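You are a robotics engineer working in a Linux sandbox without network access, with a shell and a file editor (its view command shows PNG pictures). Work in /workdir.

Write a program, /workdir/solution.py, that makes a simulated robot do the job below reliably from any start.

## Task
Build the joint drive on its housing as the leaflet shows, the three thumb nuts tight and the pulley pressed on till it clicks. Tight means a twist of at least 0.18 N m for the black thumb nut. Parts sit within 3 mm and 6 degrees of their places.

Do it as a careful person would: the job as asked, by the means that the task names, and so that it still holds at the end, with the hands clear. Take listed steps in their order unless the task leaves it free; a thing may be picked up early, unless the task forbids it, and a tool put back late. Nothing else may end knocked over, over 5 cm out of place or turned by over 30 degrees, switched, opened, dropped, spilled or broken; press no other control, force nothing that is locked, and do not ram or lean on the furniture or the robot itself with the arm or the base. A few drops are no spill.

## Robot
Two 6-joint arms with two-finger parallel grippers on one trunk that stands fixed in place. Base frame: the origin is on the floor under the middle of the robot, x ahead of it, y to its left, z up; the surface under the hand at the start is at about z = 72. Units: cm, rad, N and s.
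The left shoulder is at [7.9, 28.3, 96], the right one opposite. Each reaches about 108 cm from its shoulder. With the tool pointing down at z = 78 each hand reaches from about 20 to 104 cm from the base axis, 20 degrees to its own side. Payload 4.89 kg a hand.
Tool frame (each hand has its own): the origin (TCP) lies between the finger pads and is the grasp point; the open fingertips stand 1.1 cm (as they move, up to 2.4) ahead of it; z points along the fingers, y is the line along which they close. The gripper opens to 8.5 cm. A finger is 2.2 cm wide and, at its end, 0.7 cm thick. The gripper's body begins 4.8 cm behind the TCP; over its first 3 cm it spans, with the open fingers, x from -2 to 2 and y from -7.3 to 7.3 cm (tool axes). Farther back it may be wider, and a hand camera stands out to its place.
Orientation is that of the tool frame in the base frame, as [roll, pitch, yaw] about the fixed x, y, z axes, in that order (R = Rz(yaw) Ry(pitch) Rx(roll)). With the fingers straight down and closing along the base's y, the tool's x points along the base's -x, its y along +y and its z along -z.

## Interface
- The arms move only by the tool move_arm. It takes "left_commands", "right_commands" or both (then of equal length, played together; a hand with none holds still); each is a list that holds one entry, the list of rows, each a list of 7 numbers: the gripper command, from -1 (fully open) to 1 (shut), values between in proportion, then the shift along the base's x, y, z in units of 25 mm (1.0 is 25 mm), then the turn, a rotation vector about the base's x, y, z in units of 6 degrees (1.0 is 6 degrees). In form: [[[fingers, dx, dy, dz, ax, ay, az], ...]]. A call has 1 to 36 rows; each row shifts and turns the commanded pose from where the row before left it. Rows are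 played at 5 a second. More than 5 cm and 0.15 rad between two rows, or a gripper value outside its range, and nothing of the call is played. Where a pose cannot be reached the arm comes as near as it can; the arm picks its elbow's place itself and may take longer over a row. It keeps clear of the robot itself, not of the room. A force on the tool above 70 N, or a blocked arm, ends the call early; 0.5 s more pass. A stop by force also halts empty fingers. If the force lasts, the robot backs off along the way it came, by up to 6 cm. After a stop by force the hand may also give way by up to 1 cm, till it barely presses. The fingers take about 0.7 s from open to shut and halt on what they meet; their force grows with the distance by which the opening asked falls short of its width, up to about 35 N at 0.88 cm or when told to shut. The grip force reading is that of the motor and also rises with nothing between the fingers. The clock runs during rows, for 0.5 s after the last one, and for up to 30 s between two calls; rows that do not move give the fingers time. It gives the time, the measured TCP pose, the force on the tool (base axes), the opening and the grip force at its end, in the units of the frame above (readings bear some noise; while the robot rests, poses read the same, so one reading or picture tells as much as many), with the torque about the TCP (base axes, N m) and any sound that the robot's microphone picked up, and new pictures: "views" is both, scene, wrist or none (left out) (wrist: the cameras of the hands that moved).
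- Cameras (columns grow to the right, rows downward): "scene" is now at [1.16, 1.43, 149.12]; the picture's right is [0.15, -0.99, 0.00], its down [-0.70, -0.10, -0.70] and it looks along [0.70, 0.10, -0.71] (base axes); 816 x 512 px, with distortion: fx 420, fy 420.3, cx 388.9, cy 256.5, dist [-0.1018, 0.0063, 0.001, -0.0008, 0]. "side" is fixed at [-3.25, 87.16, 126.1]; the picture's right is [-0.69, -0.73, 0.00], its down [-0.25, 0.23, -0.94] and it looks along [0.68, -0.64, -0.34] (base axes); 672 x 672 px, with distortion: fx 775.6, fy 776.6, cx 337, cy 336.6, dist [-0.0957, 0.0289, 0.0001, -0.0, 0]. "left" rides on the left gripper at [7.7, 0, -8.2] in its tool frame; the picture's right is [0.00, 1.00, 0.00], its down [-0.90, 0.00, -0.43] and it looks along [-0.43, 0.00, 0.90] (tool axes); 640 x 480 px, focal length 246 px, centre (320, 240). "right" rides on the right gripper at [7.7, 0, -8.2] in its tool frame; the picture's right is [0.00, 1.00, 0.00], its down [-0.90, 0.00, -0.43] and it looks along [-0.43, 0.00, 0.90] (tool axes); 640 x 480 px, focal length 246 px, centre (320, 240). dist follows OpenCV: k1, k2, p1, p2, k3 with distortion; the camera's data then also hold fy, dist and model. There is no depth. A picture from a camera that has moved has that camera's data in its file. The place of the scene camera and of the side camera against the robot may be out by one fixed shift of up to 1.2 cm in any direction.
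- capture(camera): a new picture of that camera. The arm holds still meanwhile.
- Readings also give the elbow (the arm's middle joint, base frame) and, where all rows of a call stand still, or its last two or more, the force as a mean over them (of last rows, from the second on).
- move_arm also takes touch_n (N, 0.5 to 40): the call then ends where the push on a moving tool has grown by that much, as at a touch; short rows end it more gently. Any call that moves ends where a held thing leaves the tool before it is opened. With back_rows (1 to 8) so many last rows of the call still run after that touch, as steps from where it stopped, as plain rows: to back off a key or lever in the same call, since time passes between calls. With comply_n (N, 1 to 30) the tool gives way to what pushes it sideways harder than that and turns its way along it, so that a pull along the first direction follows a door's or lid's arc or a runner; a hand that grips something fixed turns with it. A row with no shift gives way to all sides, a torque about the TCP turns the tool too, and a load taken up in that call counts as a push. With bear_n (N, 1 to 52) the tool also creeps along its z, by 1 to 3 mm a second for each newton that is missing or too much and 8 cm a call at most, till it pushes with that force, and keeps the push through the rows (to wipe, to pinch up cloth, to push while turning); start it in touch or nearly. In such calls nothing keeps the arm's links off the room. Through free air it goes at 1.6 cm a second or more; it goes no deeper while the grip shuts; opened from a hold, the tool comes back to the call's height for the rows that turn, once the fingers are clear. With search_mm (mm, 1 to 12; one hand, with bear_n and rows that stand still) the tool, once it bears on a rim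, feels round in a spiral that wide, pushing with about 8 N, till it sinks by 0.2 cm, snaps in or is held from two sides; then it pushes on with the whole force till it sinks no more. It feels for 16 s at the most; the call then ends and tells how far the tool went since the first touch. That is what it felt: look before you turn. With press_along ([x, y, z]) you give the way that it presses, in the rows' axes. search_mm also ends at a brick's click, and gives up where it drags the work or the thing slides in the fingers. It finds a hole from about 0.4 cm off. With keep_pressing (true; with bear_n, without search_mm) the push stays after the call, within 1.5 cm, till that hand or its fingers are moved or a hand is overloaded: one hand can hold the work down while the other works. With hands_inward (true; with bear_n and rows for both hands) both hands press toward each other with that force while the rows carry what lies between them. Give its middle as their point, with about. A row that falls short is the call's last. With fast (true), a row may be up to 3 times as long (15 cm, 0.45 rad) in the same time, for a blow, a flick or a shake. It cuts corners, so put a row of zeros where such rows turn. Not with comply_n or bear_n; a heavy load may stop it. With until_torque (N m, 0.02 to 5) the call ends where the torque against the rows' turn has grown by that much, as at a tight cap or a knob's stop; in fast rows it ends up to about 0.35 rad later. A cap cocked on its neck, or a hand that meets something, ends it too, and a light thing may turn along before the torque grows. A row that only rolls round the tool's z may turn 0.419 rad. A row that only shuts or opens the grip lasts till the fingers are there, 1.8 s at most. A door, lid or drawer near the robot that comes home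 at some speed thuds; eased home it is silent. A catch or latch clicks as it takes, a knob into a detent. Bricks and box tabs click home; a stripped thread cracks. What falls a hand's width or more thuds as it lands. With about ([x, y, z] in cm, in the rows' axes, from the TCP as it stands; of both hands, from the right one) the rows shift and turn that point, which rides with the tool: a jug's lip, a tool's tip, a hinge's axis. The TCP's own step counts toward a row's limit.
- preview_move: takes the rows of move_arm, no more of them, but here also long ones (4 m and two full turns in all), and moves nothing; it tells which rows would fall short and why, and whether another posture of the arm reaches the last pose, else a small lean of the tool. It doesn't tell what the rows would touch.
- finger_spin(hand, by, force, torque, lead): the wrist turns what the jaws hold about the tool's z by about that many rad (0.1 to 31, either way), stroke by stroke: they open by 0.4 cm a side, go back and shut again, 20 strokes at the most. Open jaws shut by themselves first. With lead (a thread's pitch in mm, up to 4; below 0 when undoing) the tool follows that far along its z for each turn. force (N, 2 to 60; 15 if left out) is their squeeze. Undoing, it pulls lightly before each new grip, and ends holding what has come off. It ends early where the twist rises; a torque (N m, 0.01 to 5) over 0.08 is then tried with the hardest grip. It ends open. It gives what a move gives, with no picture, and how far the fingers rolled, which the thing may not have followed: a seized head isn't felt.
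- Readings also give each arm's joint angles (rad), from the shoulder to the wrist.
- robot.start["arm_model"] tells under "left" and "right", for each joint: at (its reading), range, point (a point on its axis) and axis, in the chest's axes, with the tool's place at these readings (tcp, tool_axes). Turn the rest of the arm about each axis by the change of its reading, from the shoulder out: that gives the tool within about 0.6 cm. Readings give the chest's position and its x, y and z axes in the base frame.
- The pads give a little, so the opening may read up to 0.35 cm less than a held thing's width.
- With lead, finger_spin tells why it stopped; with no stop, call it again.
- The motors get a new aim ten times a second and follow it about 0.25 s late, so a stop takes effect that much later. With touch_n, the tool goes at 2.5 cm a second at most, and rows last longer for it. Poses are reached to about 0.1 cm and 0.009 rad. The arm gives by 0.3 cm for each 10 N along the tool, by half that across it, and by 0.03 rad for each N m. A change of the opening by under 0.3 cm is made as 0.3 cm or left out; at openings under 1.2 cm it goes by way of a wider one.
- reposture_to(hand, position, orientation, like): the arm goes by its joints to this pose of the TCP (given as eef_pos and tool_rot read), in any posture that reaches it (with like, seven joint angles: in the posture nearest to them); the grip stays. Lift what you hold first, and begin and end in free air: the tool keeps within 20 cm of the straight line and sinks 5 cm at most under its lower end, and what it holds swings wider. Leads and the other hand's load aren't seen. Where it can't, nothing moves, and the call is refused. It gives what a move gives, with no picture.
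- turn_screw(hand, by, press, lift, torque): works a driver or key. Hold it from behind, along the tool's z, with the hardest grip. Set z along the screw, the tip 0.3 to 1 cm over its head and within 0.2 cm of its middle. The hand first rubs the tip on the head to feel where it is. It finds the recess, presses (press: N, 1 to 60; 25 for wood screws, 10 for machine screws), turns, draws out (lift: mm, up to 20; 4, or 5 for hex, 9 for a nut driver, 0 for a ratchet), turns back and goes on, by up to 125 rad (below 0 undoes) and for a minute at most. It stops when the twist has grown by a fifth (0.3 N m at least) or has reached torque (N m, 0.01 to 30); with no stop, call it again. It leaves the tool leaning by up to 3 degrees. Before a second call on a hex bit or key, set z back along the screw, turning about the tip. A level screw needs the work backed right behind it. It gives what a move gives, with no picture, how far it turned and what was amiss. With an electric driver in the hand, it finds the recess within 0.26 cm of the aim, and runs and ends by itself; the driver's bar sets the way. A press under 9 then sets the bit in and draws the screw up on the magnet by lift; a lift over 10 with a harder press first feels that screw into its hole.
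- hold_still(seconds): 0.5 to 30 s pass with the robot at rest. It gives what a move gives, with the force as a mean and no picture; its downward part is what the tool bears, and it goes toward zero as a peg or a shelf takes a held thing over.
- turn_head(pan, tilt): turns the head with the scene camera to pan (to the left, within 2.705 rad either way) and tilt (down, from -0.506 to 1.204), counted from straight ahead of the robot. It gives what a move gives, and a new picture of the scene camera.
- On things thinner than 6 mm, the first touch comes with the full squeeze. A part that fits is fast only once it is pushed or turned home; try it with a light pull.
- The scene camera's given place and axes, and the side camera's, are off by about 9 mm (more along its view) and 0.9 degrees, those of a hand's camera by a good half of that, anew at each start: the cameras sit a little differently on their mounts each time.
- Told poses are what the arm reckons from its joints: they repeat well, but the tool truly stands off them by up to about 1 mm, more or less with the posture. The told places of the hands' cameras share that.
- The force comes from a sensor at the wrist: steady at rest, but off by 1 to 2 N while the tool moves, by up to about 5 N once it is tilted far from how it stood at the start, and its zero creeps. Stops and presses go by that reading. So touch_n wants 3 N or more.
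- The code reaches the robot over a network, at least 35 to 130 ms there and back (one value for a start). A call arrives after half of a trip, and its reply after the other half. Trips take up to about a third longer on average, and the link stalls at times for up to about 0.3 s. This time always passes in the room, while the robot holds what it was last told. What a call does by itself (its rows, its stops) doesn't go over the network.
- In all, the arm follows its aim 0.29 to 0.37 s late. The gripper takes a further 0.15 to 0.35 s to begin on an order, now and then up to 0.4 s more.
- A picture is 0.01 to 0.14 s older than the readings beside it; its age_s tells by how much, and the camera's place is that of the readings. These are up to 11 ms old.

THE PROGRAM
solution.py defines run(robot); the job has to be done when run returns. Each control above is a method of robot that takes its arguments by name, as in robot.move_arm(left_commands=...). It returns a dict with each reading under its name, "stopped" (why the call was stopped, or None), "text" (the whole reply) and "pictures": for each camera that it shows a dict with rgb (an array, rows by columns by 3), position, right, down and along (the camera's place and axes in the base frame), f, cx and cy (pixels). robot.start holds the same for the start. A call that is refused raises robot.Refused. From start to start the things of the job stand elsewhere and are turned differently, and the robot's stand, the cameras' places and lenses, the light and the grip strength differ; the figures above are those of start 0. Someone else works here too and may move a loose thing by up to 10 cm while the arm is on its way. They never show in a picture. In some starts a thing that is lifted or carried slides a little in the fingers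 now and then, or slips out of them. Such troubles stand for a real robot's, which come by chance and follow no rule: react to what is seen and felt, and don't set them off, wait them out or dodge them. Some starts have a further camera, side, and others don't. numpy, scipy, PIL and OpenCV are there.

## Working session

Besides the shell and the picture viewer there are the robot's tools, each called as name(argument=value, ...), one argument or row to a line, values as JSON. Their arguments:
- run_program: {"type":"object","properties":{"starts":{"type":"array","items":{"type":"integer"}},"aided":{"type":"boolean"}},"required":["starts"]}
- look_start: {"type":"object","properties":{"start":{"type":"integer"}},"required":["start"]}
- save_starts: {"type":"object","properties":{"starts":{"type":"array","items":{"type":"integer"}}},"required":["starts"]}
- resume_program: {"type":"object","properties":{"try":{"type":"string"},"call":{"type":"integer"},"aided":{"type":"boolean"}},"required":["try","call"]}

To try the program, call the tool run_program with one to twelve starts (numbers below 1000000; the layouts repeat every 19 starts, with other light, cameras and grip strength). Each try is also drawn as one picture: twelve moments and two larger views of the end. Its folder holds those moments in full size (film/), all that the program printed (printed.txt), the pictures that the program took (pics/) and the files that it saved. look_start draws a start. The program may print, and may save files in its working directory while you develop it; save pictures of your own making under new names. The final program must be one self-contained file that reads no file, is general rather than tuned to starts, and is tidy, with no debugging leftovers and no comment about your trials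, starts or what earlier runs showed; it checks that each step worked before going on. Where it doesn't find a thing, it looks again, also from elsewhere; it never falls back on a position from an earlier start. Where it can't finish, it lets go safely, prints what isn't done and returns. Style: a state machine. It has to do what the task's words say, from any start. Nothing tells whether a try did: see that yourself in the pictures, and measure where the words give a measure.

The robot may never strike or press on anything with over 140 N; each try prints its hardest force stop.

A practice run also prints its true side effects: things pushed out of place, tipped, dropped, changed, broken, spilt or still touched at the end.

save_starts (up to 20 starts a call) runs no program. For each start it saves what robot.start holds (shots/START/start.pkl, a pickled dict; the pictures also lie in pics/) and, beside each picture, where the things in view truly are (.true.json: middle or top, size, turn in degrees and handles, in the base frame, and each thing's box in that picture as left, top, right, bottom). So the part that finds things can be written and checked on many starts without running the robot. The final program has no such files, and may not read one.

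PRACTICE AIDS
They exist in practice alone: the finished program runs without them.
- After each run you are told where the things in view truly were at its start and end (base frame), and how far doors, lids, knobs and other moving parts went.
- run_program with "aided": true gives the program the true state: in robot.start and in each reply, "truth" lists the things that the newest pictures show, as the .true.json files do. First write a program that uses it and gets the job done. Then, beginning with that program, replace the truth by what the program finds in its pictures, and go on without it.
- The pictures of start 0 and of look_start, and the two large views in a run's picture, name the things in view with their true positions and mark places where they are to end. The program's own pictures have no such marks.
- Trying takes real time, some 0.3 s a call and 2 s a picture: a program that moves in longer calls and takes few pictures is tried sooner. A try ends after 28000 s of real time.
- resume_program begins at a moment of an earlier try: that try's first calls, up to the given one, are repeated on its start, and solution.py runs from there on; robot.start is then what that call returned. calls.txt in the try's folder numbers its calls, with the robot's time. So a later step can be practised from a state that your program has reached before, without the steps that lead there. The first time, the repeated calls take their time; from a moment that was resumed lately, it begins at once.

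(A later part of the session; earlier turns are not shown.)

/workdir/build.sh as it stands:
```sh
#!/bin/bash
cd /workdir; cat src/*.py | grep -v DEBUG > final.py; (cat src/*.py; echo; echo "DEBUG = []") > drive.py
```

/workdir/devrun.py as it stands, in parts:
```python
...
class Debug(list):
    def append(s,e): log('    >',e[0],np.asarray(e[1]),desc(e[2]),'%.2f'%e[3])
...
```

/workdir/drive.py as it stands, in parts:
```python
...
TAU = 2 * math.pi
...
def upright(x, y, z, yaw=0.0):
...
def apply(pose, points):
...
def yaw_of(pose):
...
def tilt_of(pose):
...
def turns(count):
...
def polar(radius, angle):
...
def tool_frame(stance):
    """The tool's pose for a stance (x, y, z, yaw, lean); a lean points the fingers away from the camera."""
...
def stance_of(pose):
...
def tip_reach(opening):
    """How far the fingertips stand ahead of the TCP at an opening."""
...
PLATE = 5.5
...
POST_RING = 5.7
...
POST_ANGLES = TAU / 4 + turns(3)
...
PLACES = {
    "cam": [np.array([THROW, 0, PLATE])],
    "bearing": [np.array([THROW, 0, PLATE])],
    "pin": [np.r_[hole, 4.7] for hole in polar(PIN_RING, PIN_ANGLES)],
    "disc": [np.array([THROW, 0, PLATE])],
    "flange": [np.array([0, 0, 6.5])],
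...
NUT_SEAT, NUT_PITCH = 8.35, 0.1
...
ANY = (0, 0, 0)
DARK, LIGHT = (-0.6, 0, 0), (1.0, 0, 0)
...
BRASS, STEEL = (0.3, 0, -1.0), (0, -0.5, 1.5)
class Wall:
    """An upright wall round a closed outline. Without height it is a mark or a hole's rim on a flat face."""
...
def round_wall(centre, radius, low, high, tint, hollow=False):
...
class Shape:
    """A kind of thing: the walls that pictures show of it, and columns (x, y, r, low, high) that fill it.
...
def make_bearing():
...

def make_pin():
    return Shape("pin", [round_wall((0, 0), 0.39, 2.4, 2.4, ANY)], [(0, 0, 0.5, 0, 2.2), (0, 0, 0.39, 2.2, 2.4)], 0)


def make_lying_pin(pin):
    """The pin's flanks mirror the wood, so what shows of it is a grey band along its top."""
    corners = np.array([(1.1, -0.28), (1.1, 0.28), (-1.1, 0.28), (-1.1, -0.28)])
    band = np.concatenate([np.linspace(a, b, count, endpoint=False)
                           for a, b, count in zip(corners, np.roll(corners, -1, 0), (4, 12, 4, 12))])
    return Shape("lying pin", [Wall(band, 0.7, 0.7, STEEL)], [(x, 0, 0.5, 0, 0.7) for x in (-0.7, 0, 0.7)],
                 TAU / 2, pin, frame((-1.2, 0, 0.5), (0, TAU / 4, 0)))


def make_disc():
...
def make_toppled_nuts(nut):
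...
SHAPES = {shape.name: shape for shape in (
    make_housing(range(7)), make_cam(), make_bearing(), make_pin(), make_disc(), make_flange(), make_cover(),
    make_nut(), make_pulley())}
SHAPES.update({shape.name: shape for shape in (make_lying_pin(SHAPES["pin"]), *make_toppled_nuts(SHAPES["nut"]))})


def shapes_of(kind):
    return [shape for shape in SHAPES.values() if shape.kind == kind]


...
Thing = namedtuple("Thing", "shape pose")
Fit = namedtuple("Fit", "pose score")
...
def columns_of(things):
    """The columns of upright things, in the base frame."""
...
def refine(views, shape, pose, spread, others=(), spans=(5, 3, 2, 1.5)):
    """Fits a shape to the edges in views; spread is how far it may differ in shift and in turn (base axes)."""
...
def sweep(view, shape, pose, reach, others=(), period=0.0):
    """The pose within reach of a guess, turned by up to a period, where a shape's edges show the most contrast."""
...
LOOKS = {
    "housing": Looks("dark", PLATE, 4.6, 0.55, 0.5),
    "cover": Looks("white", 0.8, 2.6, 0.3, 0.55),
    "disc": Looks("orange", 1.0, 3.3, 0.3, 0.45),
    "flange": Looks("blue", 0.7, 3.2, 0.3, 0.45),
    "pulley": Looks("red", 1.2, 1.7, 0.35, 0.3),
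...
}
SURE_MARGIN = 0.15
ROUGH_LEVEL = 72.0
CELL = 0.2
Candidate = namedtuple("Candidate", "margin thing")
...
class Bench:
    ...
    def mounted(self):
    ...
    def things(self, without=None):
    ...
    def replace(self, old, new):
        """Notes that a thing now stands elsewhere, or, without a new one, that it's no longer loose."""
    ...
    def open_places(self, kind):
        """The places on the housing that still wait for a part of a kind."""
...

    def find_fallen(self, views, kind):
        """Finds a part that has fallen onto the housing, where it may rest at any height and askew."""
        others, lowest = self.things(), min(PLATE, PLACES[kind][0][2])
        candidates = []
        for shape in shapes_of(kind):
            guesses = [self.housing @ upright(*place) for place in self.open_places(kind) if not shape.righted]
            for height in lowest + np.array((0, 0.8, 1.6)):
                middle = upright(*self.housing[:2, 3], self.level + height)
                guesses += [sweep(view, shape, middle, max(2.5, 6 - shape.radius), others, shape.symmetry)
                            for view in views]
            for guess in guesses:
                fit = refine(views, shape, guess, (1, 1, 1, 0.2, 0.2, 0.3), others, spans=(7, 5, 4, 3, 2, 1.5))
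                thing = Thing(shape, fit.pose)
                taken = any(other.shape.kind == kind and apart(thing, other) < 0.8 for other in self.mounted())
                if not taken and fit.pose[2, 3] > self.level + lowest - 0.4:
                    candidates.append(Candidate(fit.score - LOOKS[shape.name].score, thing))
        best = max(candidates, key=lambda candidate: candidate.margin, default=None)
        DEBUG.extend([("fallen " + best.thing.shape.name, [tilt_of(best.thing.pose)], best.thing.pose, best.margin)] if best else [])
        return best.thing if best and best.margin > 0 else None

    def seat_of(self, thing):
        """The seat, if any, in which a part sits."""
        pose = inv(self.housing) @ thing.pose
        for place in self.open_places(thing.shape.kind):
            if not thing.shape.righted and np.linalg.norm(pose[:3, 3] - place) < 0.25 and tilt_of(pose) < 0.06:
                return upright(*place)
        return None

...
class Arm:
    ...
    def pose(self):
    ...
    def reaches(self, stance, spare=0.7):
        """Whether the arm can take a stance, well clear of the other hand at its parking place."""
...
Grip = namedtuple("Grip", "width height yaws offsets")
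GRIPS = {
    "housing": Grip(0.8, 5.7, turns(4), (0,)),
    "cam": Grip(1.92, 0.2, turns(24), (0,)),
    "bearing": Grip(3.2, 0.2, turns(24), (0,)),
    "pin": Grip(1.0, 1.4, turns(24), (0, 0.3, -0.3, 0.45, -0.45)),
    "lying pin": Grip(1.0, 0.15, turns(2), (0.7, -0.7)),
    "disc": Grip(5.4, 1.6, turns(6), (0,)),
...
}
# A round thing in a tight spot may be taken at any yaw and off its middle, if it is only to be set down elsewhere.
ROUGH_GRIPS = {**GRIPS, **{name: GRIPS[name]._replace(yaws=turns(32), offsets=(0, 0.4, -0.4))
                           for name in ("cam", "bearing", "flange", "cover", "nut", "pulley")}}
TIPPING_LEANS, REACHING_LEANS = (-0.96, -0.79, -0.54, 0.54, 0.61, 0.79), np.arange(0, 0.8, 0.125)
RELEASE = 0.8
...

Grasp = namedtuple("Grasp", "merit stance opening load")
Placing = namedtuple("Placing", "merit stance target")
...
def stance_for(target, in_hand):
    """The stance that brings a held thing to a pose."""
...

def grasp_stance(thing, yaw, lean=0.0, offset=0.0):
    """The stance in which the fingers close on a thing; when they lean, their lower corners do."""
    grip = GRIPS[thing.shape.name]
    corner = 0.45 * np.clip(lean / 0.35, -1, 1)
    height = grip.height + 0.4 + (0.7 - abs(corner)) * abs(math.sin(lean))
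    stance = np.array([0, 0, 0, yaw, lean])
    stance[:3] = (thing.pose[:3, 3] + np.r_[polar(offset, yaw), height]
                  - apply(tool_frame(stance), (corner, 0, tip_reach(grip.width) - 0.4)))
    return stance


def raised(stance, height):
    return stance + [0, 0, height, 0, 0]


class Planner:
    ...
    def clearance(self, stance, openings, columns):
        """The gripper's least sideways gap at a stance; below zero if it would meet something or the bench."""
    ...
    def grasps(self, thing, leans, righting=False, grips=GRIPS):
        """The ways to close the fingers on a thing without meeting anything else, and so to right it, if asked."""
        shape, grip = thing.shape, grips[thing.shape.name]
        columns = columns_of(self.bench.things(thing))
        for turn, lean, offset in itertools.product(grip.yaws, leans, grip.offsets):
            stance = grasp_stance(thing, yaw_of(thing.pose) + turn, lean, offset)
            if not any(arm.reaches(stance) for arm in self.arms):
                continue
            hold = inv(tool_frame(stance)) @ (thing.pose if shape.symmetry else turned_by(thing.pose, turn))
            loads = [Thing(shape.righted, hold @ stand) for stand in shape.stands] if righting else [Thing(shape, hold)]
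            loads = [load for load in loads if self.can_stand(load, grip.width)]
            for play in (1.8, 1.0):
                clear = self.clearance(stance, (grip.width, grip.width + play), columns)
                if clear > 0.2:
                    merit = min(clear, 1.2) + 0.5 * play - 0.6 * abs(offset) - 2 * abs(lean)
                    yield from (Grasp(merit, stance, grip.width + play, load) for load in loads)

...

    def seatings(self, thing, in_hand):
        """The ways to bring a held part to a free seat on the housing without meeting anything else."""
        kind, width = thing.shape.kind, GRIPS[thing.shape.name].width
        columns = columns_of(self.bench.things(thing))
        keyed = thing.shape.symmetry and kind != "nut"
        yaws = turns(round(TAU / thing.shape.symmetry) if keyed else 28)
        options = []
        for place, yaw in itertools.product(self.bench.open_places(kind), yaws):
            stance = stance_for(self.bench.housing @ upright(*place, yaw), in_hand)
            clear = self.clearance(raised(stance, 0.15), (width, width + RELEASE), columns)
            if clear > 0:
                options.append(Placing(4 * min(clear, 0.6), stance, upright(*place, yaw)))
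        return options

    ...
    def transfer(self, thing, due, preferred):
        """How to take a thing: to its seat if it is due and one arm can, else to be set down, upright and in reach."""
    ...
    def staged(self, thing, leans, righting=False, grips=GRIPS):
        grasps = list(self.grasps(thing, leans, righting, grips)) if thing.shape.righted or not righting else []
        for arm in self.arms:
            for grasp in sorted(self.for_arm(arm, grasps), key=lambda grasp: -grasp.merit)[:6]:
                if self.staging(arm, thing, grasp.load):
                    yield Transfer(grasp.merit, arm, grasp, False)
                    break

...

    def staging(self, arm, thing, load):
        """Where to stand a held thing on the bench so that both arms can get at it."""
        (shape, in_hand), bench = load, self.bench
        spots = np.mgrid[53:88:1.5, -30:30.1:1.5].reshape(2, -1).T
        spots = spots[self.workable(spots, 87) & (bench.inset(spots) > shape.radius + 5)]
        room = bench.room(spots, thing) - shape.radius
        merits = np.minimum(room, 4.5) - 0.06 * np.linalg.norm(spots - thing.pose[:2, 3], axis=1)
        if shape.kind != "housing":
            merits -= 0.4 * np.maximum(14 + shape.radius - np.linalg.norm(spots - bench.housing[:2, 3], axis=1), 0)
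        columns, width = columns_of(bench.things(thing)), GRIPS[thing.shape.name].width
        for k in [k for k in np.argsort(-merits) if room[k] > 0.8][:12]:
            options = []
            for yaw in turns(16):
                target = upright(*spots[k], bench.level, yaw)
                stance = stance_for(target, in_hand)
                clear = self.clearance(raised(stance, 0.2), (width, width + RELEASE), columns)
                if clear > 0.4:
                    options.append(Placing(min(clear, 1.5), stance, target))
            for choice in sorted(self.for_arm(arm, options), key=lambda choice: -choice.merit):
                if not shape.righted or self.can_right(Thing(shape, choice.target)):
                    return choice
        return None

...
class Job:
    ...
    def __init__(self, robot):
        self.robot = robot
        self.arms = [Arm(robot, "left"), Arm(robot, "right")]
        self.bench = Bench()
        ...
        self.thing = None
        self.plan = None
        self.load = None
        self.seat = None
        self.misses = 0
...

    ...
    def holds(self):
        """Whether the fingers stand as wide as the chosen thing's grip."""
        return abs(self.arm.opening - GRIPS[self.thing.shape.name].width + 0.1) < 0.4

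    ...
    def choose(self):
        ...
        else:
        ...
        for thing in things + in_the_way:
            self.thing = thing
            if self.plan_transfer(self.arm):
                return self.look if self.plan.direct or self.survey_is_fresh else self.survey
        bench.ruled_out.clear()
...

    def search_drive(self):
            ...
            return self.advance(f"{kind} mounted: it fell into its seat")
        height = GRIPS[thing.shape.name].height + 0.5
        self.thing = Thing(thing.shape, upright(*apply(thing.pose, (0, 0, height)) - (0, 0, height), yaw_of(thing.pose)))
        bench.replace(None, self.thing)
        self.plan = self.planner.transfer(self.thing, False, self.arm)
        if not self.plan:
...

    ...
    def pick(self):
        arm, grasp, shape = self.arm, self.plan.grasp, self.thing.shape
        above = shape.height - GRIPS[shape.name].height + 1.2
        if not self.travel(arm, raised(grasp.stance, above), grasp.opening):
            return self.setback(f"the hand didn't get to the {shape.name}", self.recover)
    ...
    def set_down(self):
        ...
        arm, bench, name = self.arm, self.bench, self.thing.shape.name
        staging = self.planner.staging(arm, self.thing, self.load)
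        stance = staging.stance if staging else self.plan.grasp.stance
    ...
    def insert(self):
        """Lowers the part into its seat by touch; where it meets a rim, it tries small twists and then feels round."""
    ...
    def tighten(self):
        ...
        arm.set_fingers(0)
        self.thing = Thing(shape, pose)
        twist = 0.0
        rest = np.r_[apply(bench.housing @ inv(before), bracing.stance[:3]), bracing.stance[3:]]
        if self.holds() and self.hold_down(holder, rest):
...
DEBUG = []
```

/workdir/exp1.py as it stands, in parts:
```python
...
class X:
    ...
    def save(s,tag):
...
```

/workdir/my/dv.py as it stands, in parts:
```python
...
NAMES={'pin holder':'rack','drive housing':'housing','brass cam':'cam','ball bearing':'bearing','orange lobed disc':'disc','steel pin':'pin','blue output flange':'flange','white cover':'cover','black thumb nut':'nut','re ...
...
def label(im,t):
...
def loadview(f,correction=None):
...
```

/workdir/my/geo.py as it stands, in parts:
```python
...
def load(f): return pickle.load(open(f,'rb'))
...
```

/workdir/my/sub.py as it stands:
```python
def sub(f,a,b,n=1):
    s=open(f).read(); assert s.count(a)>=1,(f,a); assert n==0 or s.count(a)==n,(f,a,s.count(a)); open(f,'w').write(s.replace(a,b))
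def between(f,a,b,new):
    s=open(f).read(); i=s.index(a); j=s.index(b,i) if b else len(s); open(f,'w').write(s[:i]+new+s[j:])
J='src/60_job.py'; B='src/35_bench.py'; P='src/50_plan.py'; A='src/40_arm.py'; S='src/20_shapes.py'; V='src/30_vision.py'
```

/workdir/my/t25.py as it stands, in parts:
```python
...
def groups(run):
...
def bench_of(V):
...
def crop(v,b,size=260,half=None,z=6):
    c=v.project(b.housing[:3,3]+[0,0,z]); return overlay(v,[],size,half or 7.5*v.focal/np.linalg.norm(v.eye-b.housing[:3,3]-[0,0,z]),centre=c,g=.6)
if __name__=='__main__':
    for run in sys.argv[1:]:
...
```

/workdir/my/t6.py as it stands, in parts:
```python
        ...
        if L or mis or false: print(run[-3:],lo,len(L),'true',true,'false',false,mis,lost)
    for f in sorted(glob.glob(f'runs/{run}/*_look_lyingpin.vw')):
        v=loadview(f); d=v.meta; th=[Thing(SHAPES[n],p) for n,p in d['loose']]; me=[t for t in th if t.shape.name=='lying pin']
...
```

```bash
cd /workdir && cat > my/t26.py <<'EOF'
from t25 import *
rows=[]
for run,n in (('1',195),('1',264),('6',256),('9',184),('10',92),('10',180)):
    g=[g for g in groups('030_start'+run) if int(os.path.basename(g[0])[:4])==n][0]
    V=[loadview(f) for f in g]; b=bench_of(V)
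    rows.append(np.hstack([label(crop(v,b,250,z=6),f'{run}:{n}') for v in V]))
Image.fromarray(np.vstack([np.hstack(rows[i:i+2]) for i in range(0,6,2)]).astype(np.uint8)).save('my/o.png')
EOF
python3 my/t26.py
```

```text
(no output)
```

View /workdir/my/o.png

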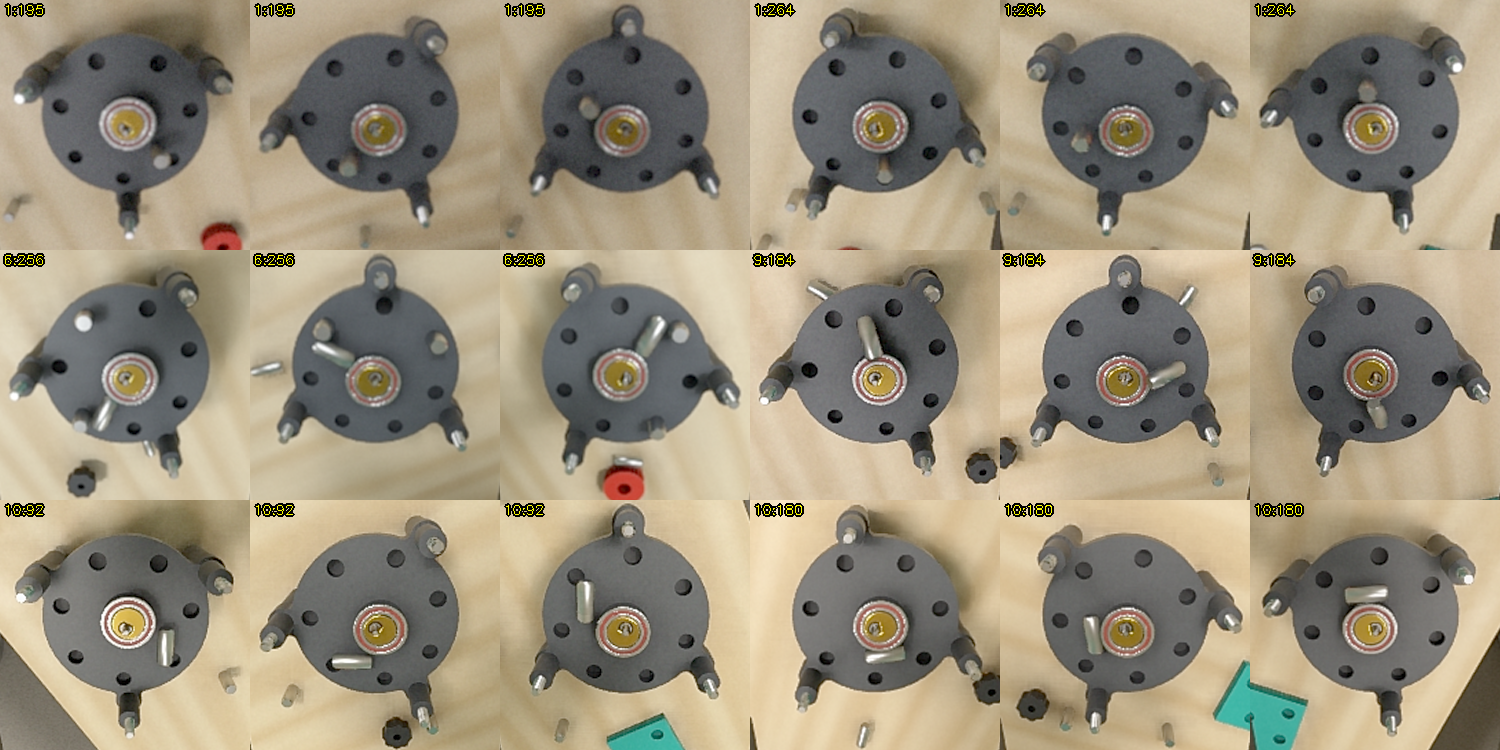

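```bash
cd /workdir && grep -n "GRIPS\[" src/*.py | cut -c1-170 && cat > my/e32.py <<'EOF'
import sys; sys.path.insert(0,'/workdir/my')
from sub import *
# shapes
sub(S,'''def make_lying_pin(pin):
    """The pin's flanks mirror the wood, so what shows of it is a grey band along its top."""
    corners = np.array([(1.1, -0.28), (1.1, 0.28), (-1.1, 0.28), (-1.1, -0.28)])
''','''def make_lying_pin(pin, tint, half_width):
    """The pin's flanks mirror what it lies on, so what shows of it is a band along its top."""
    corners = np.array([(1, -1), (1, 1), (-1, 1), (-1, -1)]) * (1.1, half_width)
''')
sub(S,'[Wall(band, 0.7, 0.7, STEEL)]','[Wall(band, 0.7, 0.7, tint)]')
sub(S,'''SHAPES.update({shape.name: shape for shape in (make_lying_pin(SHAPES["pin"]), *make_toppled_nuts(SHAPES["nut"]))})
''','''SHAPES.update({shape.name: shape for shape in (
    make_lying_pin(SHAPES["pin"], STEEL, 0.28), *make_toppled_nuts(SHAPES["nut"]))})
SHAPES_ON_HOUSING = {**SHAPES, "lying pin": make_lying_pin(SHAPES["pin"], LIGHT, 0.38)}
''')
sub(S,'''def shapes_of(kind):
    return [shape for shape in SHAPES.values() if shape.kind == kind]''','''def shapes_of(kind, shapes=SHAPES):
    return [shape for shape in shapes.values() if shape.kind == kind]''')
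# planner
between(P,'# A round thing in a tight','TIPPING_LEANS, REACHING','''# Grips for a thing in a tight spot that is only to be set down elsewhere: a round one at any yaw and off its middle,
# a lying pin by its ends.
ROUGH_GRIPS = {name: GRIPS[name]._replace(yaws=turns(32), offsets=(0, 0.4, -0.4))
               for name in ("cam", "bearing", "flange", "cover", "nut", "pulley")}
ROUGH_GRIPS["lying pin"] = Grip(2.4, 0.15, turns(2) + TAU / 4, (0, 0.4, -0.4, 0.8, -0.8))
''')
sub(P,'"merit stance opening load"','"merit stance grip opening load"')
between(P,'def grasp_stance','def raised','''def grasp_stance(thing, yaw, lean=0.0, offset=0.0, grips=GRIPS):
    """The stance in which the fingers close on a thing; when they lean against its axis, their lower corners do."""
    grip = grips[thing.shape.name]
    corner = 0.45 * np.clip(lean / 0.35, -1, 1)
    height = grip.height + 0.4 + (0.7 - abs(corner)) * abs(math.sin(lean))
    slant = thing.pose @ upright(0, 0, 0, -yaw_of(thing.pose))
    stance = np.r_[0, 0, 0, stance_of(slant @ tool_frame((0, 0, 0, yaw, lean)))[3:]]
    stance[:3] = (apply(slant, np.r_[polar(offset, yaw), height])
                  - apply(tool_frame(stance), (corner, 0, tip_reach(grip.width) - 0.4)))
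    return stance


''')
between(P,'        shape, grip = thing.shape, grips[thing.shape.name]','    def seatings','''        shape, grip = thing.shape, grips.get(thing.shape.name)
        if not grip or righting and not shape.righted:
            return
        columns = columns_of(self.bench.things(thing))
        for turn, lean, offset in itertools.product(grip.yaws, leans, grip.offsets):
            stance = grasp_stance(thing, yaw_of(thing.pose) + turn, lean, offset, grips)
            if not any(arm.reaches(stance) for arm in self.arms):
                continue
            hold = inv(tool_frame(stance)) @ thing.pose @ upright(0, 0, 0, 0 if shape.symmetry else turn)
            loads = [Thing(shape.righted, hold @ stand) for stand in shape.stands] if righting else [Thing(shape, hold)]
            loads = [load for load in loads if self.can_stand(load, grip.width)]
            for play in (1.8, 1.0):
                clear = self.clearance(stance, (grip.width, grip.width + play), columns)
                if clear > 0.2:
                    merit = min(clear, 1.2) + 0.5 * play - 0.6 * abs(offset) - 2 * abs(lean) - 10 * abs(hold[1, 2])
                    yield from (Grasp(merit, stance, grip, grip.width + play, load) for load in loads)

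    def can_stand(self, load, width):
        """Whether the fingers meet a thing at about one height, and can stand it on the bare bench."""
        stance = stance_for(upright(0, 0, self.bench.level), load.pose)
        return (abs(load.pose[1, 2]) * width < 0.7 and -1 < stance[4] < 0.8
                and self.clearance(stance, (width,), np.zeros((0, 5))) > 0)

''')
sub(P,'''        grasps = list(self.grasps(thing, leans, righting, grips)) if thing.shape.righted or not righting else []
''','''        grasps = list(self.grasps(thing, leans, righting, grips))
''')
sub(P,'self.staging(arm, thing, grasp.load):','self.staging(arm, thing, grasp.load, grasp.grip.width):')
sub(P,'def staging(self, arm, thing, load):','def staging(self, arm, thing, load, width):')
sub(P,'''        columns, width = columns_of(bench.things(thing)), GRIPS[thing.shape.name].width
        for k in''','''        columns = columns_of(bench.things(thing))
        for k in''')
sub(P,'"lying pin": Grip(1.0, 0.15, turns(2), (0.7, -0.7)),','"lying pin": Grip(1.0, 0.15, turns(2), (0.7, -0.7)),')
# job
sub(J,'''        """Whether the fingers stand as wide as the chosen thing's grip."""
        return abs(self.arm.opening - GRIPS[self.thing.shape.name].width + 0.1) < 0.4''','''        """Whether the fingers stand as wide as the chosen grip."""
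        return abs(self.arm.opening - self.grip.width + 0.1) < 0.4''')
sub(J,'''        self.plan = None
''','''        self.plan = None
        self.grip = None
''')
sub(J,'''        above = shape.height - GRIPS[shape.name].height + 1.2
''','''        self.grip = grasp.grip
        above = shape.height - self.grip.height + 1.2
''')
sub(J,'self.planner.staging(arm, self.thing, self.load)','self.planner.staging(arm, self.thing, self.load, self.grip.width)')
sub(J,'''        self.thing = Thing(shape, pose)
        twist = 0.0
''','''        self.grip = GRIPS["nut"]
        twist = 0.0
''')
between(J,'        height = GRIPS[thing.shape.name].height + 0.5','        self.plan = self.planner.transfer(self.thing, False','''        self.thing = thing
        bench.replace(None, thing)
''')
between(B,'    def find_fallen','    def seat_of','''    def find_fallen(self, views, kind):
        """Finds a part that has fallen onto the housing, where it may rest at any height and askew."""
        others, places = self.things(), self.open_places(kind)
        alike = [seat[:2, 3] for shape, seat in self.built if shape.kind == kind]
        if kind == "pin":
            alike += [(0, 0), *polar(POST_RING, POST_ANGLES)]
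        heights = np.arange(PLATE, max(PLATE, places[0][2]) + 2, 0.9)
        candidates = []
        for shape in shapes_of(kind, SHAPES_ON_HOUSING):
            guesses = [self.housing @ upright(*place) for place in places if not shape.righted]
            guesses += [sweep(view, shape, self.housing @ upright(0, 0, height), max(2.5, 6 - shape.radius), others,
                              shape.symmetry) for height in heights for view in views]
            for guess in guesses:
                fit = refine(views, shape, guess, (1, 1, 1, 0.2, 0.2, 0.3), others, spans=(7, 5, 4, 3, 2, 1.5))
                x, y, z = apply(inv(self.housing), fit.pose[:3, 3])
                if z > min(PLATE, places[0][2]) - 0.4 and all(math.dist((x, y), spot) > 0.8 for spot in alike):
                    candidates.append(Candidate(fit.score - LOOKS[shape.name].score, Thing(shape, fit.pose)))
        best = max(candidates, key=lambda candidate: candidate.margin, default=None)
        DEBUG.append(("fallen " + best.thing.shape.name, [tilt_of(best.thing.pose)], inv(self.housing) @ best.thing.pose, best.margin) if best else ("fallen", [0], np.eye(4), -1))
        return best.thing if best and best.margin > 0 else None

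''')
EOF
python3 my/e32.py && ./build.sh && cat > my/t27.py <<'EOF'
from t25 import *
import drive, multiprocessing as mp
FULL={v:k for k,v in NAMES.items()}
def truth_of(V,b,kind):
    T={tuple(t['centre']):t for v in V for t in v.meta['truth'] if t['name']==FULL[kind]}
    out=[]
    for t in T.values():
        r=apply(inv(b.housing),t['centre'])
        if np.hypot(*r[:2])<7.5 and r[2]>4 and not any(x.shape.kind==kind and np.linalg.norm(x.pose[:2,3]-t['centre'][:2])<.5 for x in b.mounted()): out.append((r,t['tilt']))
    return out
def cases():
    seen=set(); out=[]
    for run in sorted(glob.glob('runs/03[0-9]_start*')):
        for g in groups(run[5:]):
            m=load(g[-1]); kind=g[0].split('_')[-1][:-3]; kind={'lyingpin':'pin','lyingnut':'nut','leaningnut':'nut','upturnednut':'nut'}.get(kind,kind)
            key=(run,kind,len(m['built']),tuple(sorted(tuple(np.round(apply(inv(m['H']),t['centre'])*2)) for t in m['truth'] if t['name']==FULL[kind] and t['centre'][2]>76)))
            if key in seen: continue
            seen.add(key); out.append((g,kind))
    return out
def one(a):
    g,kind=a; V=[loadview(f) for f in g]; b=bench_of(V)
    if not b.open_places(kind): return None
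    t0=time.time(); t=b.find_fallen(V,kind); dt=time.time()-t0; d=drive.DEBUG[-1]; T=truth_of(V,b,kind)
    s=f"{g[0][5:18].split('/')[0]:12s}{os.path.basename(g[0])[:4]} {kind:7s} {dt:4.1f}s "
    P=d[2]; name=d[0][7:]
    if name:
        sh=SHAPES[name]; c=apply(P,(0,0,.5 if name=='lying pin' else sh.height/2)); err=min([np.linalg.norm(c-r) for r,_ in T],default=9)
        s+=f"{name:10s} m{d[3]:5.2f} at {c.round(1)} tilt {math.degrees(d[1][0]):3.0f} err {err:.1f} "
        s+=('ok  ' if err<(.45 if kind!='cover' else 1.8) else 'WRONG') if d[3]>0 else ('MISS' if T else 'none')
        if t and b.seat_of(t) is not None: s+=' seated'
    return s+' | '+' '.join(f'{r.round(1)}t{ti}' for r,ti in T)
if __name__=='__main__':
    C=[c for c in cases() if len(sys.argv)<2 or c[1] in sys.argv[1:]]
    with mp.Pool(2) as p:
        import re
        for s in p.imap(one,C):
            if s: print(re.sub(r'\[ +','[',re.sub(r'(?<=[\d.]) {2,}(?=[-\d])',' ',s)))
EOF
time OMP_NUM_THREADS=1 python3 my/t27.py
```

```text
src/50_plan.py:24:ROUGH_GRIPS = {**GRIPS, **{name: GRIPS[name]._replace(yaws=turns(32), offsets=(0, 0.4, -0.4))
src/50_plan.py:78:    grip = GRIPS[thing.shape.name]
src/50_plan.py:169:        kind, width = thing.shape.kind, GRIPS[thing.shape.name].width
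src/50_plan.py:235:        columns, width = columns_of(bench.things(thing)), GRIPS[thing.shape.name].width
src/60_job.py:114:        return abs(self.arm.opening - GRIPS[self.thing.shape.name].width + 0.1) < 0.4
src/60_job.py:138:        arm.set_fingers(GRIPS["nut"].width + 1)
src/60_job.py:252:        height = GRIPS[thing.shape.name].height + 0.5
src/60_job.py:288:        above = shape.height - GRIPS[shape.name].height + 1.2
src/60_job.py:322:        self.let_go(arm, thing.shape.height - GRIPS[thing.shape.name].height + 1.5)
src/60_job.py:483:        arm.set_fingers(GRIPS["nut"].width + 1.2)
030_start1 0047 cam      2.9s cam        m 0.54 at [1.8 1.1 6.1] tilt  17 err 0.2 ok   | [1.7 1.2 5.9]t0
030_start1 0072 cam      3.0s cam        m 0.48 at [0.9 -4.3 6. ] tilt   7 err 0.2 ok   | [0.9 -4.3 5.9]t180
030_start1 0097 cam      2.8s cam        m 0.56 at [0.6 -1.8 6.1] tilt  14 err 0.2 ok   | [0.5 -1.9 5.9]t0
030_start1 0135 bearing  0.6s bearing    m 0.70 at [1. 2. 6.5] tilt  22 err 0.2 ok   | [0.9 2. 6.4]t23
030_start1 0179 bearing  0.6s bearing    m 0.73 at [0.3 -0. 6. ] tilt   1 err 0.0 ok   seated | [0.2 0. 6. ]t0
030_start1 0195 pin      1.1s pin        m 0.14 at [-1.3 -1.9 7.9] tilt   6 err 1.6 WRONG | [-0.4 -2.4 6.7]t0
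030_start1 0334 pin      1.1s lying pin  m 0.03 at [0.2 -3.3 6.1] tilt   4 err 0.3 ok   | [0.1 -3.2 5.8]t90
030_start1 0349 pin      1.1s pin        m 0.15 at [2. 0.5 8.1] tilt   4 err 4.7 WRONG | [0.1 -3.2 5.9]t90 [-2.4 -3.5 5.9]t90
030_start1 0450 pin      1.0s pin        m 0.04 at [-1.8 -0.7 7.8] tilt   2 err 3.5 WRONG | [0.1 -3. 6. ]t90
030_start1 0593 pin      1.0s lying pin  m 0.09 at [0.2 -3. 6.1] tilt   4 err 0.3 ok   | [0.1 -3. 5.9]t90
030_start10 0092 pin      1.1s lying pin  m 0.09 at [0. -2.8 6. ] tilt  14 err 0.1 ok   | [-0.1 -2.8 6. ]t90
030_start10 0180 pin      1.1s lying pin  m 0.12 at [0.3 -2.1 6.1] tilt  13 err 0.2 ok   | [0.1 -2.1 5.9]t90
030_start10 0196 pin      1.1s pin        m 0.12 at [-0.5 -1.5 8.3] tilt   3 err 2.3 WRONG | [-1.6 -1.3 6.3]t120 [0.1 -2.1 5.9]t90
030_start10 0269 pin      1.1s pin        m 0.05 at [-1.4 -1.6 8.6] tilt   1 err 2.7 WRONG | [-1.2 -1.8 6. ]t90
030_start10 0324 pin      1.0s lying pin  m 0.14 at [-4. -1.1 6.5] tilt  52 err 0.6 WRONG | [-4.1 -1.1 5.9]t90
030_start10 0449 pin      1.1s pin        m 0.10 at [0.6 -2.3 8. ] tilt   6 err 2.8 WRONG | [-4.1 -1.2 5.9]t90 [-1.7 -2.4 6.6]t0
030_start10 0535 pin      1.0s lying pin  m 0.17 at [-4. -1.1 6.4] tilt  40 err 0.4 ok   | [-4.2 -1.2 6. ]t90 [-1.7 -1.6 6.7]t0
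030_start10 0627 pin      1.0s lying pin  m 0.09 at [-4. -1.1 6.5] tilt  48 err 0.6 WRONG | [-4.2 -1.2 5.9]t90
030_start13 0129 pin      1.1s pin        m 0.01 at [1.5 0.2 8.3] tilt   3 err 9.0 WRONG | 
030_start13 0228 disc     2.4s disc       m 0.46 at [2.6 1.2 8.3] tilt   2 err 0.1 ok   | [2.6 1.2 8.2]t2
030_start13 0252 disc     2.4s disc       m 0.42 at [0.3 -0. 6.7] tilt   1 err 0.1 ok   seated | [0.2 0. 6.6]t0
030_start13 0269 flange   2.9s flange     m 0.45 at [-0.1 1.5 9.9] tilt   1 err 0.1 ok   | [-0. 1.5 9.7]t0
030_start13 0294 flange   2.9s flange     m 0.45 at [0.8 0.4 9.9] tilt   1 err 0.2 ok   | [0.8 0.4 9.7]t0
030_start13 0319 flange   2.8s flange     m 0.52 at [-1.2 -2.3 9.8] tilt  12 err 0.1 ok   | [-1.2 -2.3 9.7]t12
030_start13 0357 cover   14.4s cover      m 0.38 at [-0. 0. 8.7] tilt   0 err 1.4 ok   seated | [1.2 -0.7 8.6]t0
030_start14 0232 disc     2.1s disc       m 0.36 at [-0.4 0.1 7.5] tilt  13 err 0.2 ok   | [-0.4 0.1 7.3]t13
030_start14 0333 disc     2.1s disc       m 0.36 at [-0.5 0.3 7.5] tilt  13 err 0.3 ok   | [-0.4 0.3 7.3]t14
030_start15 0177 flange   2.9s flange     m 0.49 at [-2.2 -0.5 9.9] tilt   1 err 0.3 ok   | [-2.2 -0.5 9.6]t1
030_start15 0202 flange   3.0s flange     m 0.49 at [0.3 0.4 9.4] tilt   2 err 0.3 ok   | [0.2 0.3 9.1]t2
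030_start15 0241 cover   15.4s cover      m-0.32 at [0.3 -0.1 8.3] tilt   6 err 9.0 none | 
030_start16 0247 cover   12.2s cover      m 0.09 at [1.2 -0.6 11.3] tilt  15 err 1.5 ok   | [2.6 -1.1 10.9]t15 [4.4 -1. 7.9]t40
030_start16 0304 cover   14.0s cover      m-0.22 at [-0.4 -0.5 6.4] tilt   7 err 5.0 MISS | [4.3 -1. 7.7]t40
030_start17 0269 nut     27.4s nut        m 0.31 at [-0. 0. 8.5] tilt   2 err 4.5 WRONG | [-3.8 -2.3 9.4]t0
030_start17 0356 nut     27.3s lying nut  m 0.48 at [0.6 0.2 8.5] tilt   2 err 5.8 WRONG | [0.1 5.7 10. ]t0
030_start17 0381 pulley   0.9s pulley     m-0.15 at [1.5 -4. 9.4] tilt  30 err 9.0 none | 
030_start18 0160 bearing  0.6s bearing    m-0.07 at [1. -0.3 7.5] tilt  30 err 9.0 none | 
030_start2 0046 cam      2.7s cam        m 0.57 at [2.9 -1.5 6.1] tilt   3 err 0.2 ok   | [3. -1.6 5.9]t180
030_start2 0070 cam      2.8s cam        m 0.60 at [0.5 0. 6.8] tilt  18 err 0.1 ok   | [0.5 -0. 6.7]t158
030_start2 0095 cam      2.7s cam        m 0.56 at [0.6 2.3 6.1] tilt   8 err 0.1 ok   | [0.5 2.3 5.9]t0
030_start2 0132 bearing  0.6s bearing    m 0.75 at [0.3 -0.1 6.6] tilt  19 err 0.1 ok   | [0.4 -0.1 6.5]t19
030_start2 0400 disc     2.2s disc       m 0.45 at [0.8 -0.6 8. ] tilt   6 err 0.1 ok   | [0.9 -0.7 7.9]t8
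030_start2 0445 disc     2.2s disc       m 0.40 at [-0.3 -0.4 7.5] tilt  13 err 0.1 ok   | [-0.3 -0.5 7.4]t13
030_start2 0473 disc     2.2s disc       m 0.44 at [-0.1 -0.5 7.4] tilt  12 err 0.2 ok   | [0. -0.6 7.3]t13
030_start2 0529 disc     2.2s disc       m 0.48 at [0.4 -2.7 8.2] tilt   2 err 0.2 ok   | [0.5 -2.7 8.1]t1
030_start2 0554 disc     2.2s disc       m 0.48 at [-0.3 0.7 8. ] tilt   8 err 0.1 ok   | [-0.3 0.7 7.9]t9
030_start2 0599 disc     2.2s disc       m 0.43 at [0.3 -0. 6.7] tilt   1 err 0.2 ok   seated | [0.4 -0.1 6.5]t0
030_start6 0109 bearing  0.6s bearing    m 0.68 at [-0.5 -0.2 6.7] tilt  30 err 0.1 ok   | [-0.6 -0.2 6.6]t30
030_start6 0154 bearing  0.6s bearing    m 0.75 at [2.7 -2.3 6. ] tilt   1 err 0.1 ok   | [2.6 -2.3 6.1]t180
030_start6 0178 bearing  0.6s bearing    m 0.75 at [0.3 -0. 6. ] tilt   0 err 0.1 ok   seated | [0.2 0. 6.1]t180
030_start6 0194 pin      1.1s pin        m 0.10 at [2.4 3.1 5.1] tilt  54 err 9.0 WRONG | 
030_start6 0209 pin      1.0s pin        m 0.35 at [-3.7 1.7 5.9] tilt   3 err 0.1 ok   seated | [-3.6 1.8 6. ]t0
030_start6 0224 pin      1.1s pin        m 0.34 at [-0.9 -3.9 5.9] tilt   1 err 0.1 ok   seated | [-0.9 -3.8 5.9]t0
030_start6 0240 pin      1.0s pin        m 0.05 at [1.5 -1.6 7.4] tilt   2 err 9.0 WRONG | 
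030_start6 0256 pin      1.1s pin        m-0.04 at [1.3 -1.1 8.3] tilt   3 err 3.0 MISS | [0.1 -2.8 6.1]t90
030_start6 0322 pin      1.0s lying pin  m 0.01 at [0.2 -2.8 5.9] tilt  25 err 0.2 ok   | [0.1 -2.8 6.1]t90
030_start6 0465 pin      1.0s pin        m 0.03 at [1.4 0.6 8.9] tilt   2 err 4.6 WRONG | [0.1 -2.7 5.9]t90
030_start7 0046 cam      2.8s cam        m 0.55 at [1.7 0.5 6.1] tilt   5 err 0.2 ok   | [1.6 0.5 6. ]t0
030_start7 0108 cam      2.9s cam        m 0.54 at [0.4 2. 6.2] tilt  27 err 0.2 ok   | [0.4 2. 6. ]t0
030_start7 0133 cam      2.9s cam        m-0.04 at [2.4 4.6 6.9] tilt  20 err 9.0 none | 
030_start9 0101 pin      1.2s pin        m-0.06 at [-2.3 -2.6 8.3] tilt   3 err 9.0 none | 
030_start9 0184 pin      1.1s lying pin  m 0.16 at [-1.4 2. 6.4] tilt  23 err 0.1 ok   | [-1.4 1.9 6.4]t59
030_start9 0200 pin      1.1s pin        m 0.04 at [2.2 -0.6 7.9] tilt   5 err 3.0 WRONG | [-0.6 0.4 7.7]t0
030_start9 0396 pin      1.1s pin        m-0.07 at [-3.3 -2.9 8.7] tilt   8 err 3.7 MISS | [-2. -0.1 6.6]t0
030_start9 0490 pin      1.1s pin        m 0.31 at [-3.7 1.8 5.9] tilt   2 err 0.1 ok   seated | [-3.7 1.7 5.9]t180 [-2. -0.2 6.7]t0
030_start9 0547 pin      1.1s pin        m 0.07 at [0.7 2.9 7.9] tilt   2 err 4.3 WRONG | [-2. -0.1 6.7]t0
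030_start9 0575 pin      1.1s pin        m 0.23 at [0.3 1.4 9.2] tilt   1 err 3.7 WRONG | [-2. -0.2 6.7]t0
030_start9 0642 pin      1.1s pin        m 0.12 at [0.3 1.4 9.1] tilt   2 err 3.7 WRONG | [-2. -0.2 6.7]t0 [3.6 0.5 6. ]t90
030_start9 0667 pin      1.0s lying pin  m 0.10 at [3.5 0.6 6. ] tilt   5 err 0.1 ok   | [0.1 -2.2 6.6]t0 [3.6 0.5 5.9]t90
030_start9 0712 pin      1.0s pin        m 0.21 at [0.3 1.4 9.2] tilt   2 err 4.7 WRONG | [1. -2. 6.]t90 [3.6 0.5 6. ]t90
030_start9 0740 pin      1.0s pin        m 0.08 at [1.6 0.8 8.5] tilt   4 err 3.3 WRONG | [1. -2. 6.]t90 [3.6 0.5 6. ]t90
real	1m50.986s
user	3m26.648s
sys	0m11.648s
```

```bash
cd /workdir && cat > my/e33.py <<'EOF'
import sys; sys.path.insert(0,'/workdir/my')
from sub import *
sub(S,'''def make_pin():
    return Shape("pin", [round_wall((0, 0), 0.39, 2.4, 2.4, ANY)], [(0, 0, 0.5, 0, 2.2), (0, 0, 0.39, 2.2, 2.4)], 0)
''','''def make_pin(tint):
    return Shape("pin", [round_wall((0, 0), 0.39, 2.4, 2.4, tint)], [(0, 0, 0.5, 0, 2.2), (0, 0, 0.39, 2.2, 2.4)], 0)
''')
sub(S,'make_bearing(), make_pin(), make_disc()','make_bearing(), make_pin(ANY), make_disc()')
sub(S,'''SHAPES_ON_HOUSING = {**SHAPES, "lying pin": make_lying_pin(SHAPES["pin"], LIGHT, 0.38)}
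''','''PINS_ON_PLATE = make_pin(LIGHT), make_lying_pin(SHAPES["pin"], LIGHT, 0.38)
''')
sub(S,'''def shapes_of(kind, shapes=SHAPES):
    return [shape for shape in shapes.values() if shape.kind == kind]''','''def shapes_of(kind):
    return [shape for shape in SHAPES.values() if shape.kind == kind]''')
between(B,'    def find_fallen','    def seat_of','''    def find_fallen(self, views, kind):
        """Finds a part that has fallen onto the housing, into a seat or not."""
        candidates = []
        for shape in PINS_ON_PLATE if kind == "pin" else [SHAPES[kind]]:
            fits = self.plain_fits(views, shape) if kind in PERCHES else self.coloured_fits(views, shape)
            candidates += [Candidate(score - LOOKS[shape.name].score, Thing(shape, pose)) for pose, score in fits]
        best = max(candidates, key=lambda candidate: candidate.margin, default=None)
        DEBUG.append(("fallen " + best.thing.shape.name, [tilt_of(best.thing.pose)], inv(self.housing) @ best.thing.pose, best.margin) if best else ("fallen", [0], np.eye(4), -1))
        return best.thing if best and best.margin > 0 else None

    def coloured_fits(self, views, shape):
        """Fits of a part that nothing else resembles, anywhere on the housing, level or askew."""
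        others, seat = self.things(), PLACES[shape.kind][0]
        guesses = [self.housing @ upright(*seat)]
        for height, view in zip(np.arange(PLATE, seat[2] + 2.5, 0.4), itertools.cycle(views)):
            middle = self.housing @ upright(0, 0, height)
            guesses.append(sweep(view, shape, middle, max(2.5, 6 - shape.radius), others, shape.symmetry))
        for guess, askew in itertools.product(guesses, (0, 0.2)):
            pose, score = refine(views, shape, guess, (1, 1, 1, askew, askew, 0.3), others, spans=(7, 5, 4, 3, 2, 1.5))
            yield Fit(pose, score - 0.4 * askew)

    def plain_fits(self, views, shape):
        """Fits of a pin or nut in a free seat or on the face that would catch it, clear of what is there already."""
        others, (ring, height) = self.things(), PERCHES[shape.kind]
        columns = columns_of(others)
        guesses = [self.housing @ upright(*place) for place in self.open_places(shape.kind) if not shape.righted]
        for spot, view in zip(polar(ring, turns(24)), itertools.cycle(views)):
            guesses.append(sweep(view, shape, self.housing @ upright(*spot, height), 1.6, others, shape.symmetry))
        for guess in guesses:
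            fit = refine(views, shape, guess, (1, 1, 0.03, 0, 0, 0.3), others, spans=(3, 2, 1.5))
            tall = columns[columns[:, 4] > fit.pose[2, 3] + 0.9]
            if (np.linalg.norm(tall[:, :2] - fit.pose[:2, 3], axis=1) > tall[:, 2] + 0.3).all():
                yield fit

''')
sub(B,'''SURE_MARGIN = 0.15
''','''# Where on the housing a falling pin or nut may come to rest: near a ring of which radius, and at which height.
PERCHES = {"pin": (3.4, PLATE), "nut": (4.4, NUT_SEAT)}
SURE_MARGIN = 0.15
''')
EOF
python3 my/e33.py && ./build.sh && time OMP_NUM_THREADS=1 python3 my/t27.py pin nut cam | cut -c4-
```

```text
_start1 0047 cam      2.5s cam        m 0.49 at [1.7 1.1 6. ] tilt   0 err 0.2 ok   | [1.7 1.2 5.9]t0
_start1 0072 cam      2.5s cam        m 0.49 at [0.9 -4.3 6. ] tilt   0 err 0.1 ok   | [0.9 -4.3 5.9]t180
_start1 0097 cam      2.4s cam        m 0.51 at [0.6 -1.9 6. ] tilt   0 err 0.2 ok   | [0.5 -1.9 5.9]t0
_start1 0195 pin      1.1s pin        m 0.07 at [-0.4 -2.5 6.7] tilt   0 err 0.1 ok   | [-0.4 -2.4 6.7]t0
_start1 0334 pin      1.0s lying pin  m-0.04 at [0.2 -3.3 6. ] tilt   0 err 0.2 MISS | [0.1 -3.2 5.8]t90
_start1 0349 pin      1.0s lying pin  m-0.02 at [0.3 -3.3 6. ] tilt   0 err 0.2 MISS | [0.1 -3.2 5.9]t90 [-2.4 -3.5 5.9]t90
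_start1 0450 pin      1.1s lying pin  m-0.09 at [0.3 -3.1 6. ] tilt   0 err 0.2 MISS | [0.1 -3. 6. ]t90
_start1 0593 pin      0.9s lying pin  m 0.10 at [0.3 -3. 6. ] tilt   0 err 0.2 ok   | [0.1 -3. 5.9]t90
_start10 0092 pin      1.0s lying pin  m 0.04 at [-0. -2.8 6. ] tilt   0 err 0.1 ok   | [-0.1 -2.8 6. ]t90
_start10 0180 pin      1.0s lying pin  m 0.07 at [0.2 -2.1 6. ] tilt   0 err 0.2 ok   | [0.1 -2.1 5.9]t90
_start10 0196 pin      1.0s lying pin  m 0.05 at [0.3 -2.1 6. ] tilt   0 err 0.2 ok   | [-1.6 -1.3 6.3]t120 [0.1 -2.1 5.9]t90
_start10 0269 pin      1.0s lying pin  m 0.06 at [-1.1 -1.7 6. ] tilt   0 err 0.1 ok   | [-1.2 -1.8 6. ]t90
_start10 0324 pin      1.0s lying pin  m 0.15 at [-4.1 -1.1 6. ] tilt   0 err 0.1 ok   | [-4.1 -1.1 5.9]t90
_start10 0449 pin      1.0s pin        m 0.32 at [-1.7 -2.3 6.7] tilt   0 err 0.1 ok   | [-4.1 -1.2 5.9]t90 [-1.7 -2.4 6.6]t0
_start10 0535 pin      1.0s pin        m 0.39 at [-1.7 -1.6 6.7] tilt   0 err 0.0 ok   | [-4.2 -1.2 6. ]t90 [-1.7 -1.6 6.7]t0
_start10 0627 pin      1.0s lying pin  m 0.10 at [-4.1 -1.1 6. ] tilt   0 err 0.1 ok   | [-4.2 -1.2 5.9]t90
_start13 0129 pin      1.0s pin        m-0.27 at [-0.2 4.5 6.7] tilt   0 err 9.0 none | 
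_start17 0269 nut      1.0s nut        m-0.11 at [-3.8 -2.4 9.3] tilt   0 err 0.1 MISS | [-3.8 -2.3 9.4]t0
_start17 0356 nut      1.0s nut        m 0.41 at [-0. 5.7 10. ] tilt   0 err 0.1 ok   seated | [0.1 5.7 10. ]t0
_start2 0046 cam      2.4s cam        m 0.56 at [2.9 -1.5 6. ] tilt   0 err 0.2 ok   | [3. -1.6 5.9]t180
_start2 0070 cam      2.4s cam        m 0.51 at [0.5 0. 6.8] tilt  18 err 0.1 ok   | [0.5 -0. 6.7]t158
_start2 0095 cam      2.5s cam        m 0.52 at [0.5 2.3 6. ] tilt   0 err 0.1 ok   | [0.5 2.3 5.9]t0
_start6 0194 pin      1.0s pin        m-0.24 at [-4.1 -2.2 6.7] tilt   0 err 9.0 none | 
_start6 0209 pin      1.0s pin        m 0.07 at [-3.6 1.8 5.9] tilt   0 err 0.1 ok   seated | [-3.6 1.8 6. ]t0
_start6 0224 pin      1.0s pin        m 0.12 at [-0.9 -3.9 5.9] tilt   0 err 0.1 ok   seated | [-0.9 -3.8 5.9]t0
_start6 0240 pin      1.0s lying pin  m-0.29 at [-1.7 4.6 6. ] tilt   0 err 9.0 none | 
_start6 0256 pin      1.0s lying pin  m 0.00 at [0.2 -2.8 6. ] tilt   0 err 0.2 ok   | [0.1 -2.8 6.1]t90
_start6 0322 pin      1.0s lying pin  m-0.05 at [0.2 -2.9 6. ] tilt   0 err 0.2 MISS | [0.1 -2.8 6.1]t90
_start6 0465 pin      1.0s lying pin  m-0.11 at [0.2 -2.8 6. ] tilt   0 err 0.2 MISS | [0.1 -2.7 5.9]t90
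_start7 0046 cam      2.6s cam        m 0.55 at [1.7 0.5 6. ] tilt   0 err 0.1 ok   | [1.6 0.5 6. ]t0
_start7 0108 cam      2.6s cam        m 0.52 at [0.3 2. 6. ] tilt   0 err 0.1 ok   | [0.4 2. 6. ]t0
_start7 0133 cam      2.5s cam        m 0.04 at [0.3 -0. 5.1] tilt   0 err 9.0 WRONG | 
_start9 0101 pin      1.1s pin        m-0.29 at [-3.7 -1.7 6.7] tilt   0 err 9.0 none | 
_start9 0184 pin      1.0s lying pin  m 0.05 at [-1.4 2. 6. ] tilt   0 err 0.4 ok   | [-1.4 1.9 6.4]t59
_start9 0200 pin      1.0s pin        m-0.22 at [-4.1 -2.1 6.7] tilt   0 err 4.5 MISS | [-0.6 0.4 7.7]t0
_start9 0396 pin      1.0s pin        m 0.17 at [-2. -0.2 6.7] tilt   0 err 0.1 ok   | [-2. -0.1 6.6]t0
_start9 0490 pin      1.0s pin        m 0.32 at [-2. -0.2 6.7] tilt   0 err 0.1 ok   | [-3.7 1.7 5.9]t180 [-2. -0.2 6.7]t0
_start9 0547 pin      1.0s pin        m 0.23 at [-1.9 -0.2 6.7] tilt   0 err 0.1 ok   | [-2. -0.1 6.7]t0
_start9 0575 pin      1.0s pin        m 0.31 at [-2. -0.2 6.7] tilt   0 err 0.1 ok   | [-2. -0.2 6.7]t0
_start9 0642 pin      1.0s pin        m 0.31 at [-2. -0.2 6.7] tilt   0 err 0.0 ok   | [-2. -0.2 6.7]t0 [3.6 0.5 6. ]t90
_start9 0667 pin      1.0s pin        m 0.37 at [0.1 -2.2 6.7] tilt   0 err 0.1 ok   | [0.1 -2.2 6.6]t0 [3.6 0.5 5.9]t90
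_start9 0712 pin      1.0s lying pin  m 0.10 at [1. -1.9 6. ] tilt   0 err 0.1 ok   | [1. -2. 6.]t90 [3.6 0.5 6. ]t90
_start9 0740 pin      1.0s lying pin  m 0.03 at [3.5 0.6 6. ] tilt   0 err 0.2 ok   | [1. -2. 6.]t90 [3.6 0.5 6. ]t90
real	0m31.433s
user	0m59.165s
sys	0m2.128s
```

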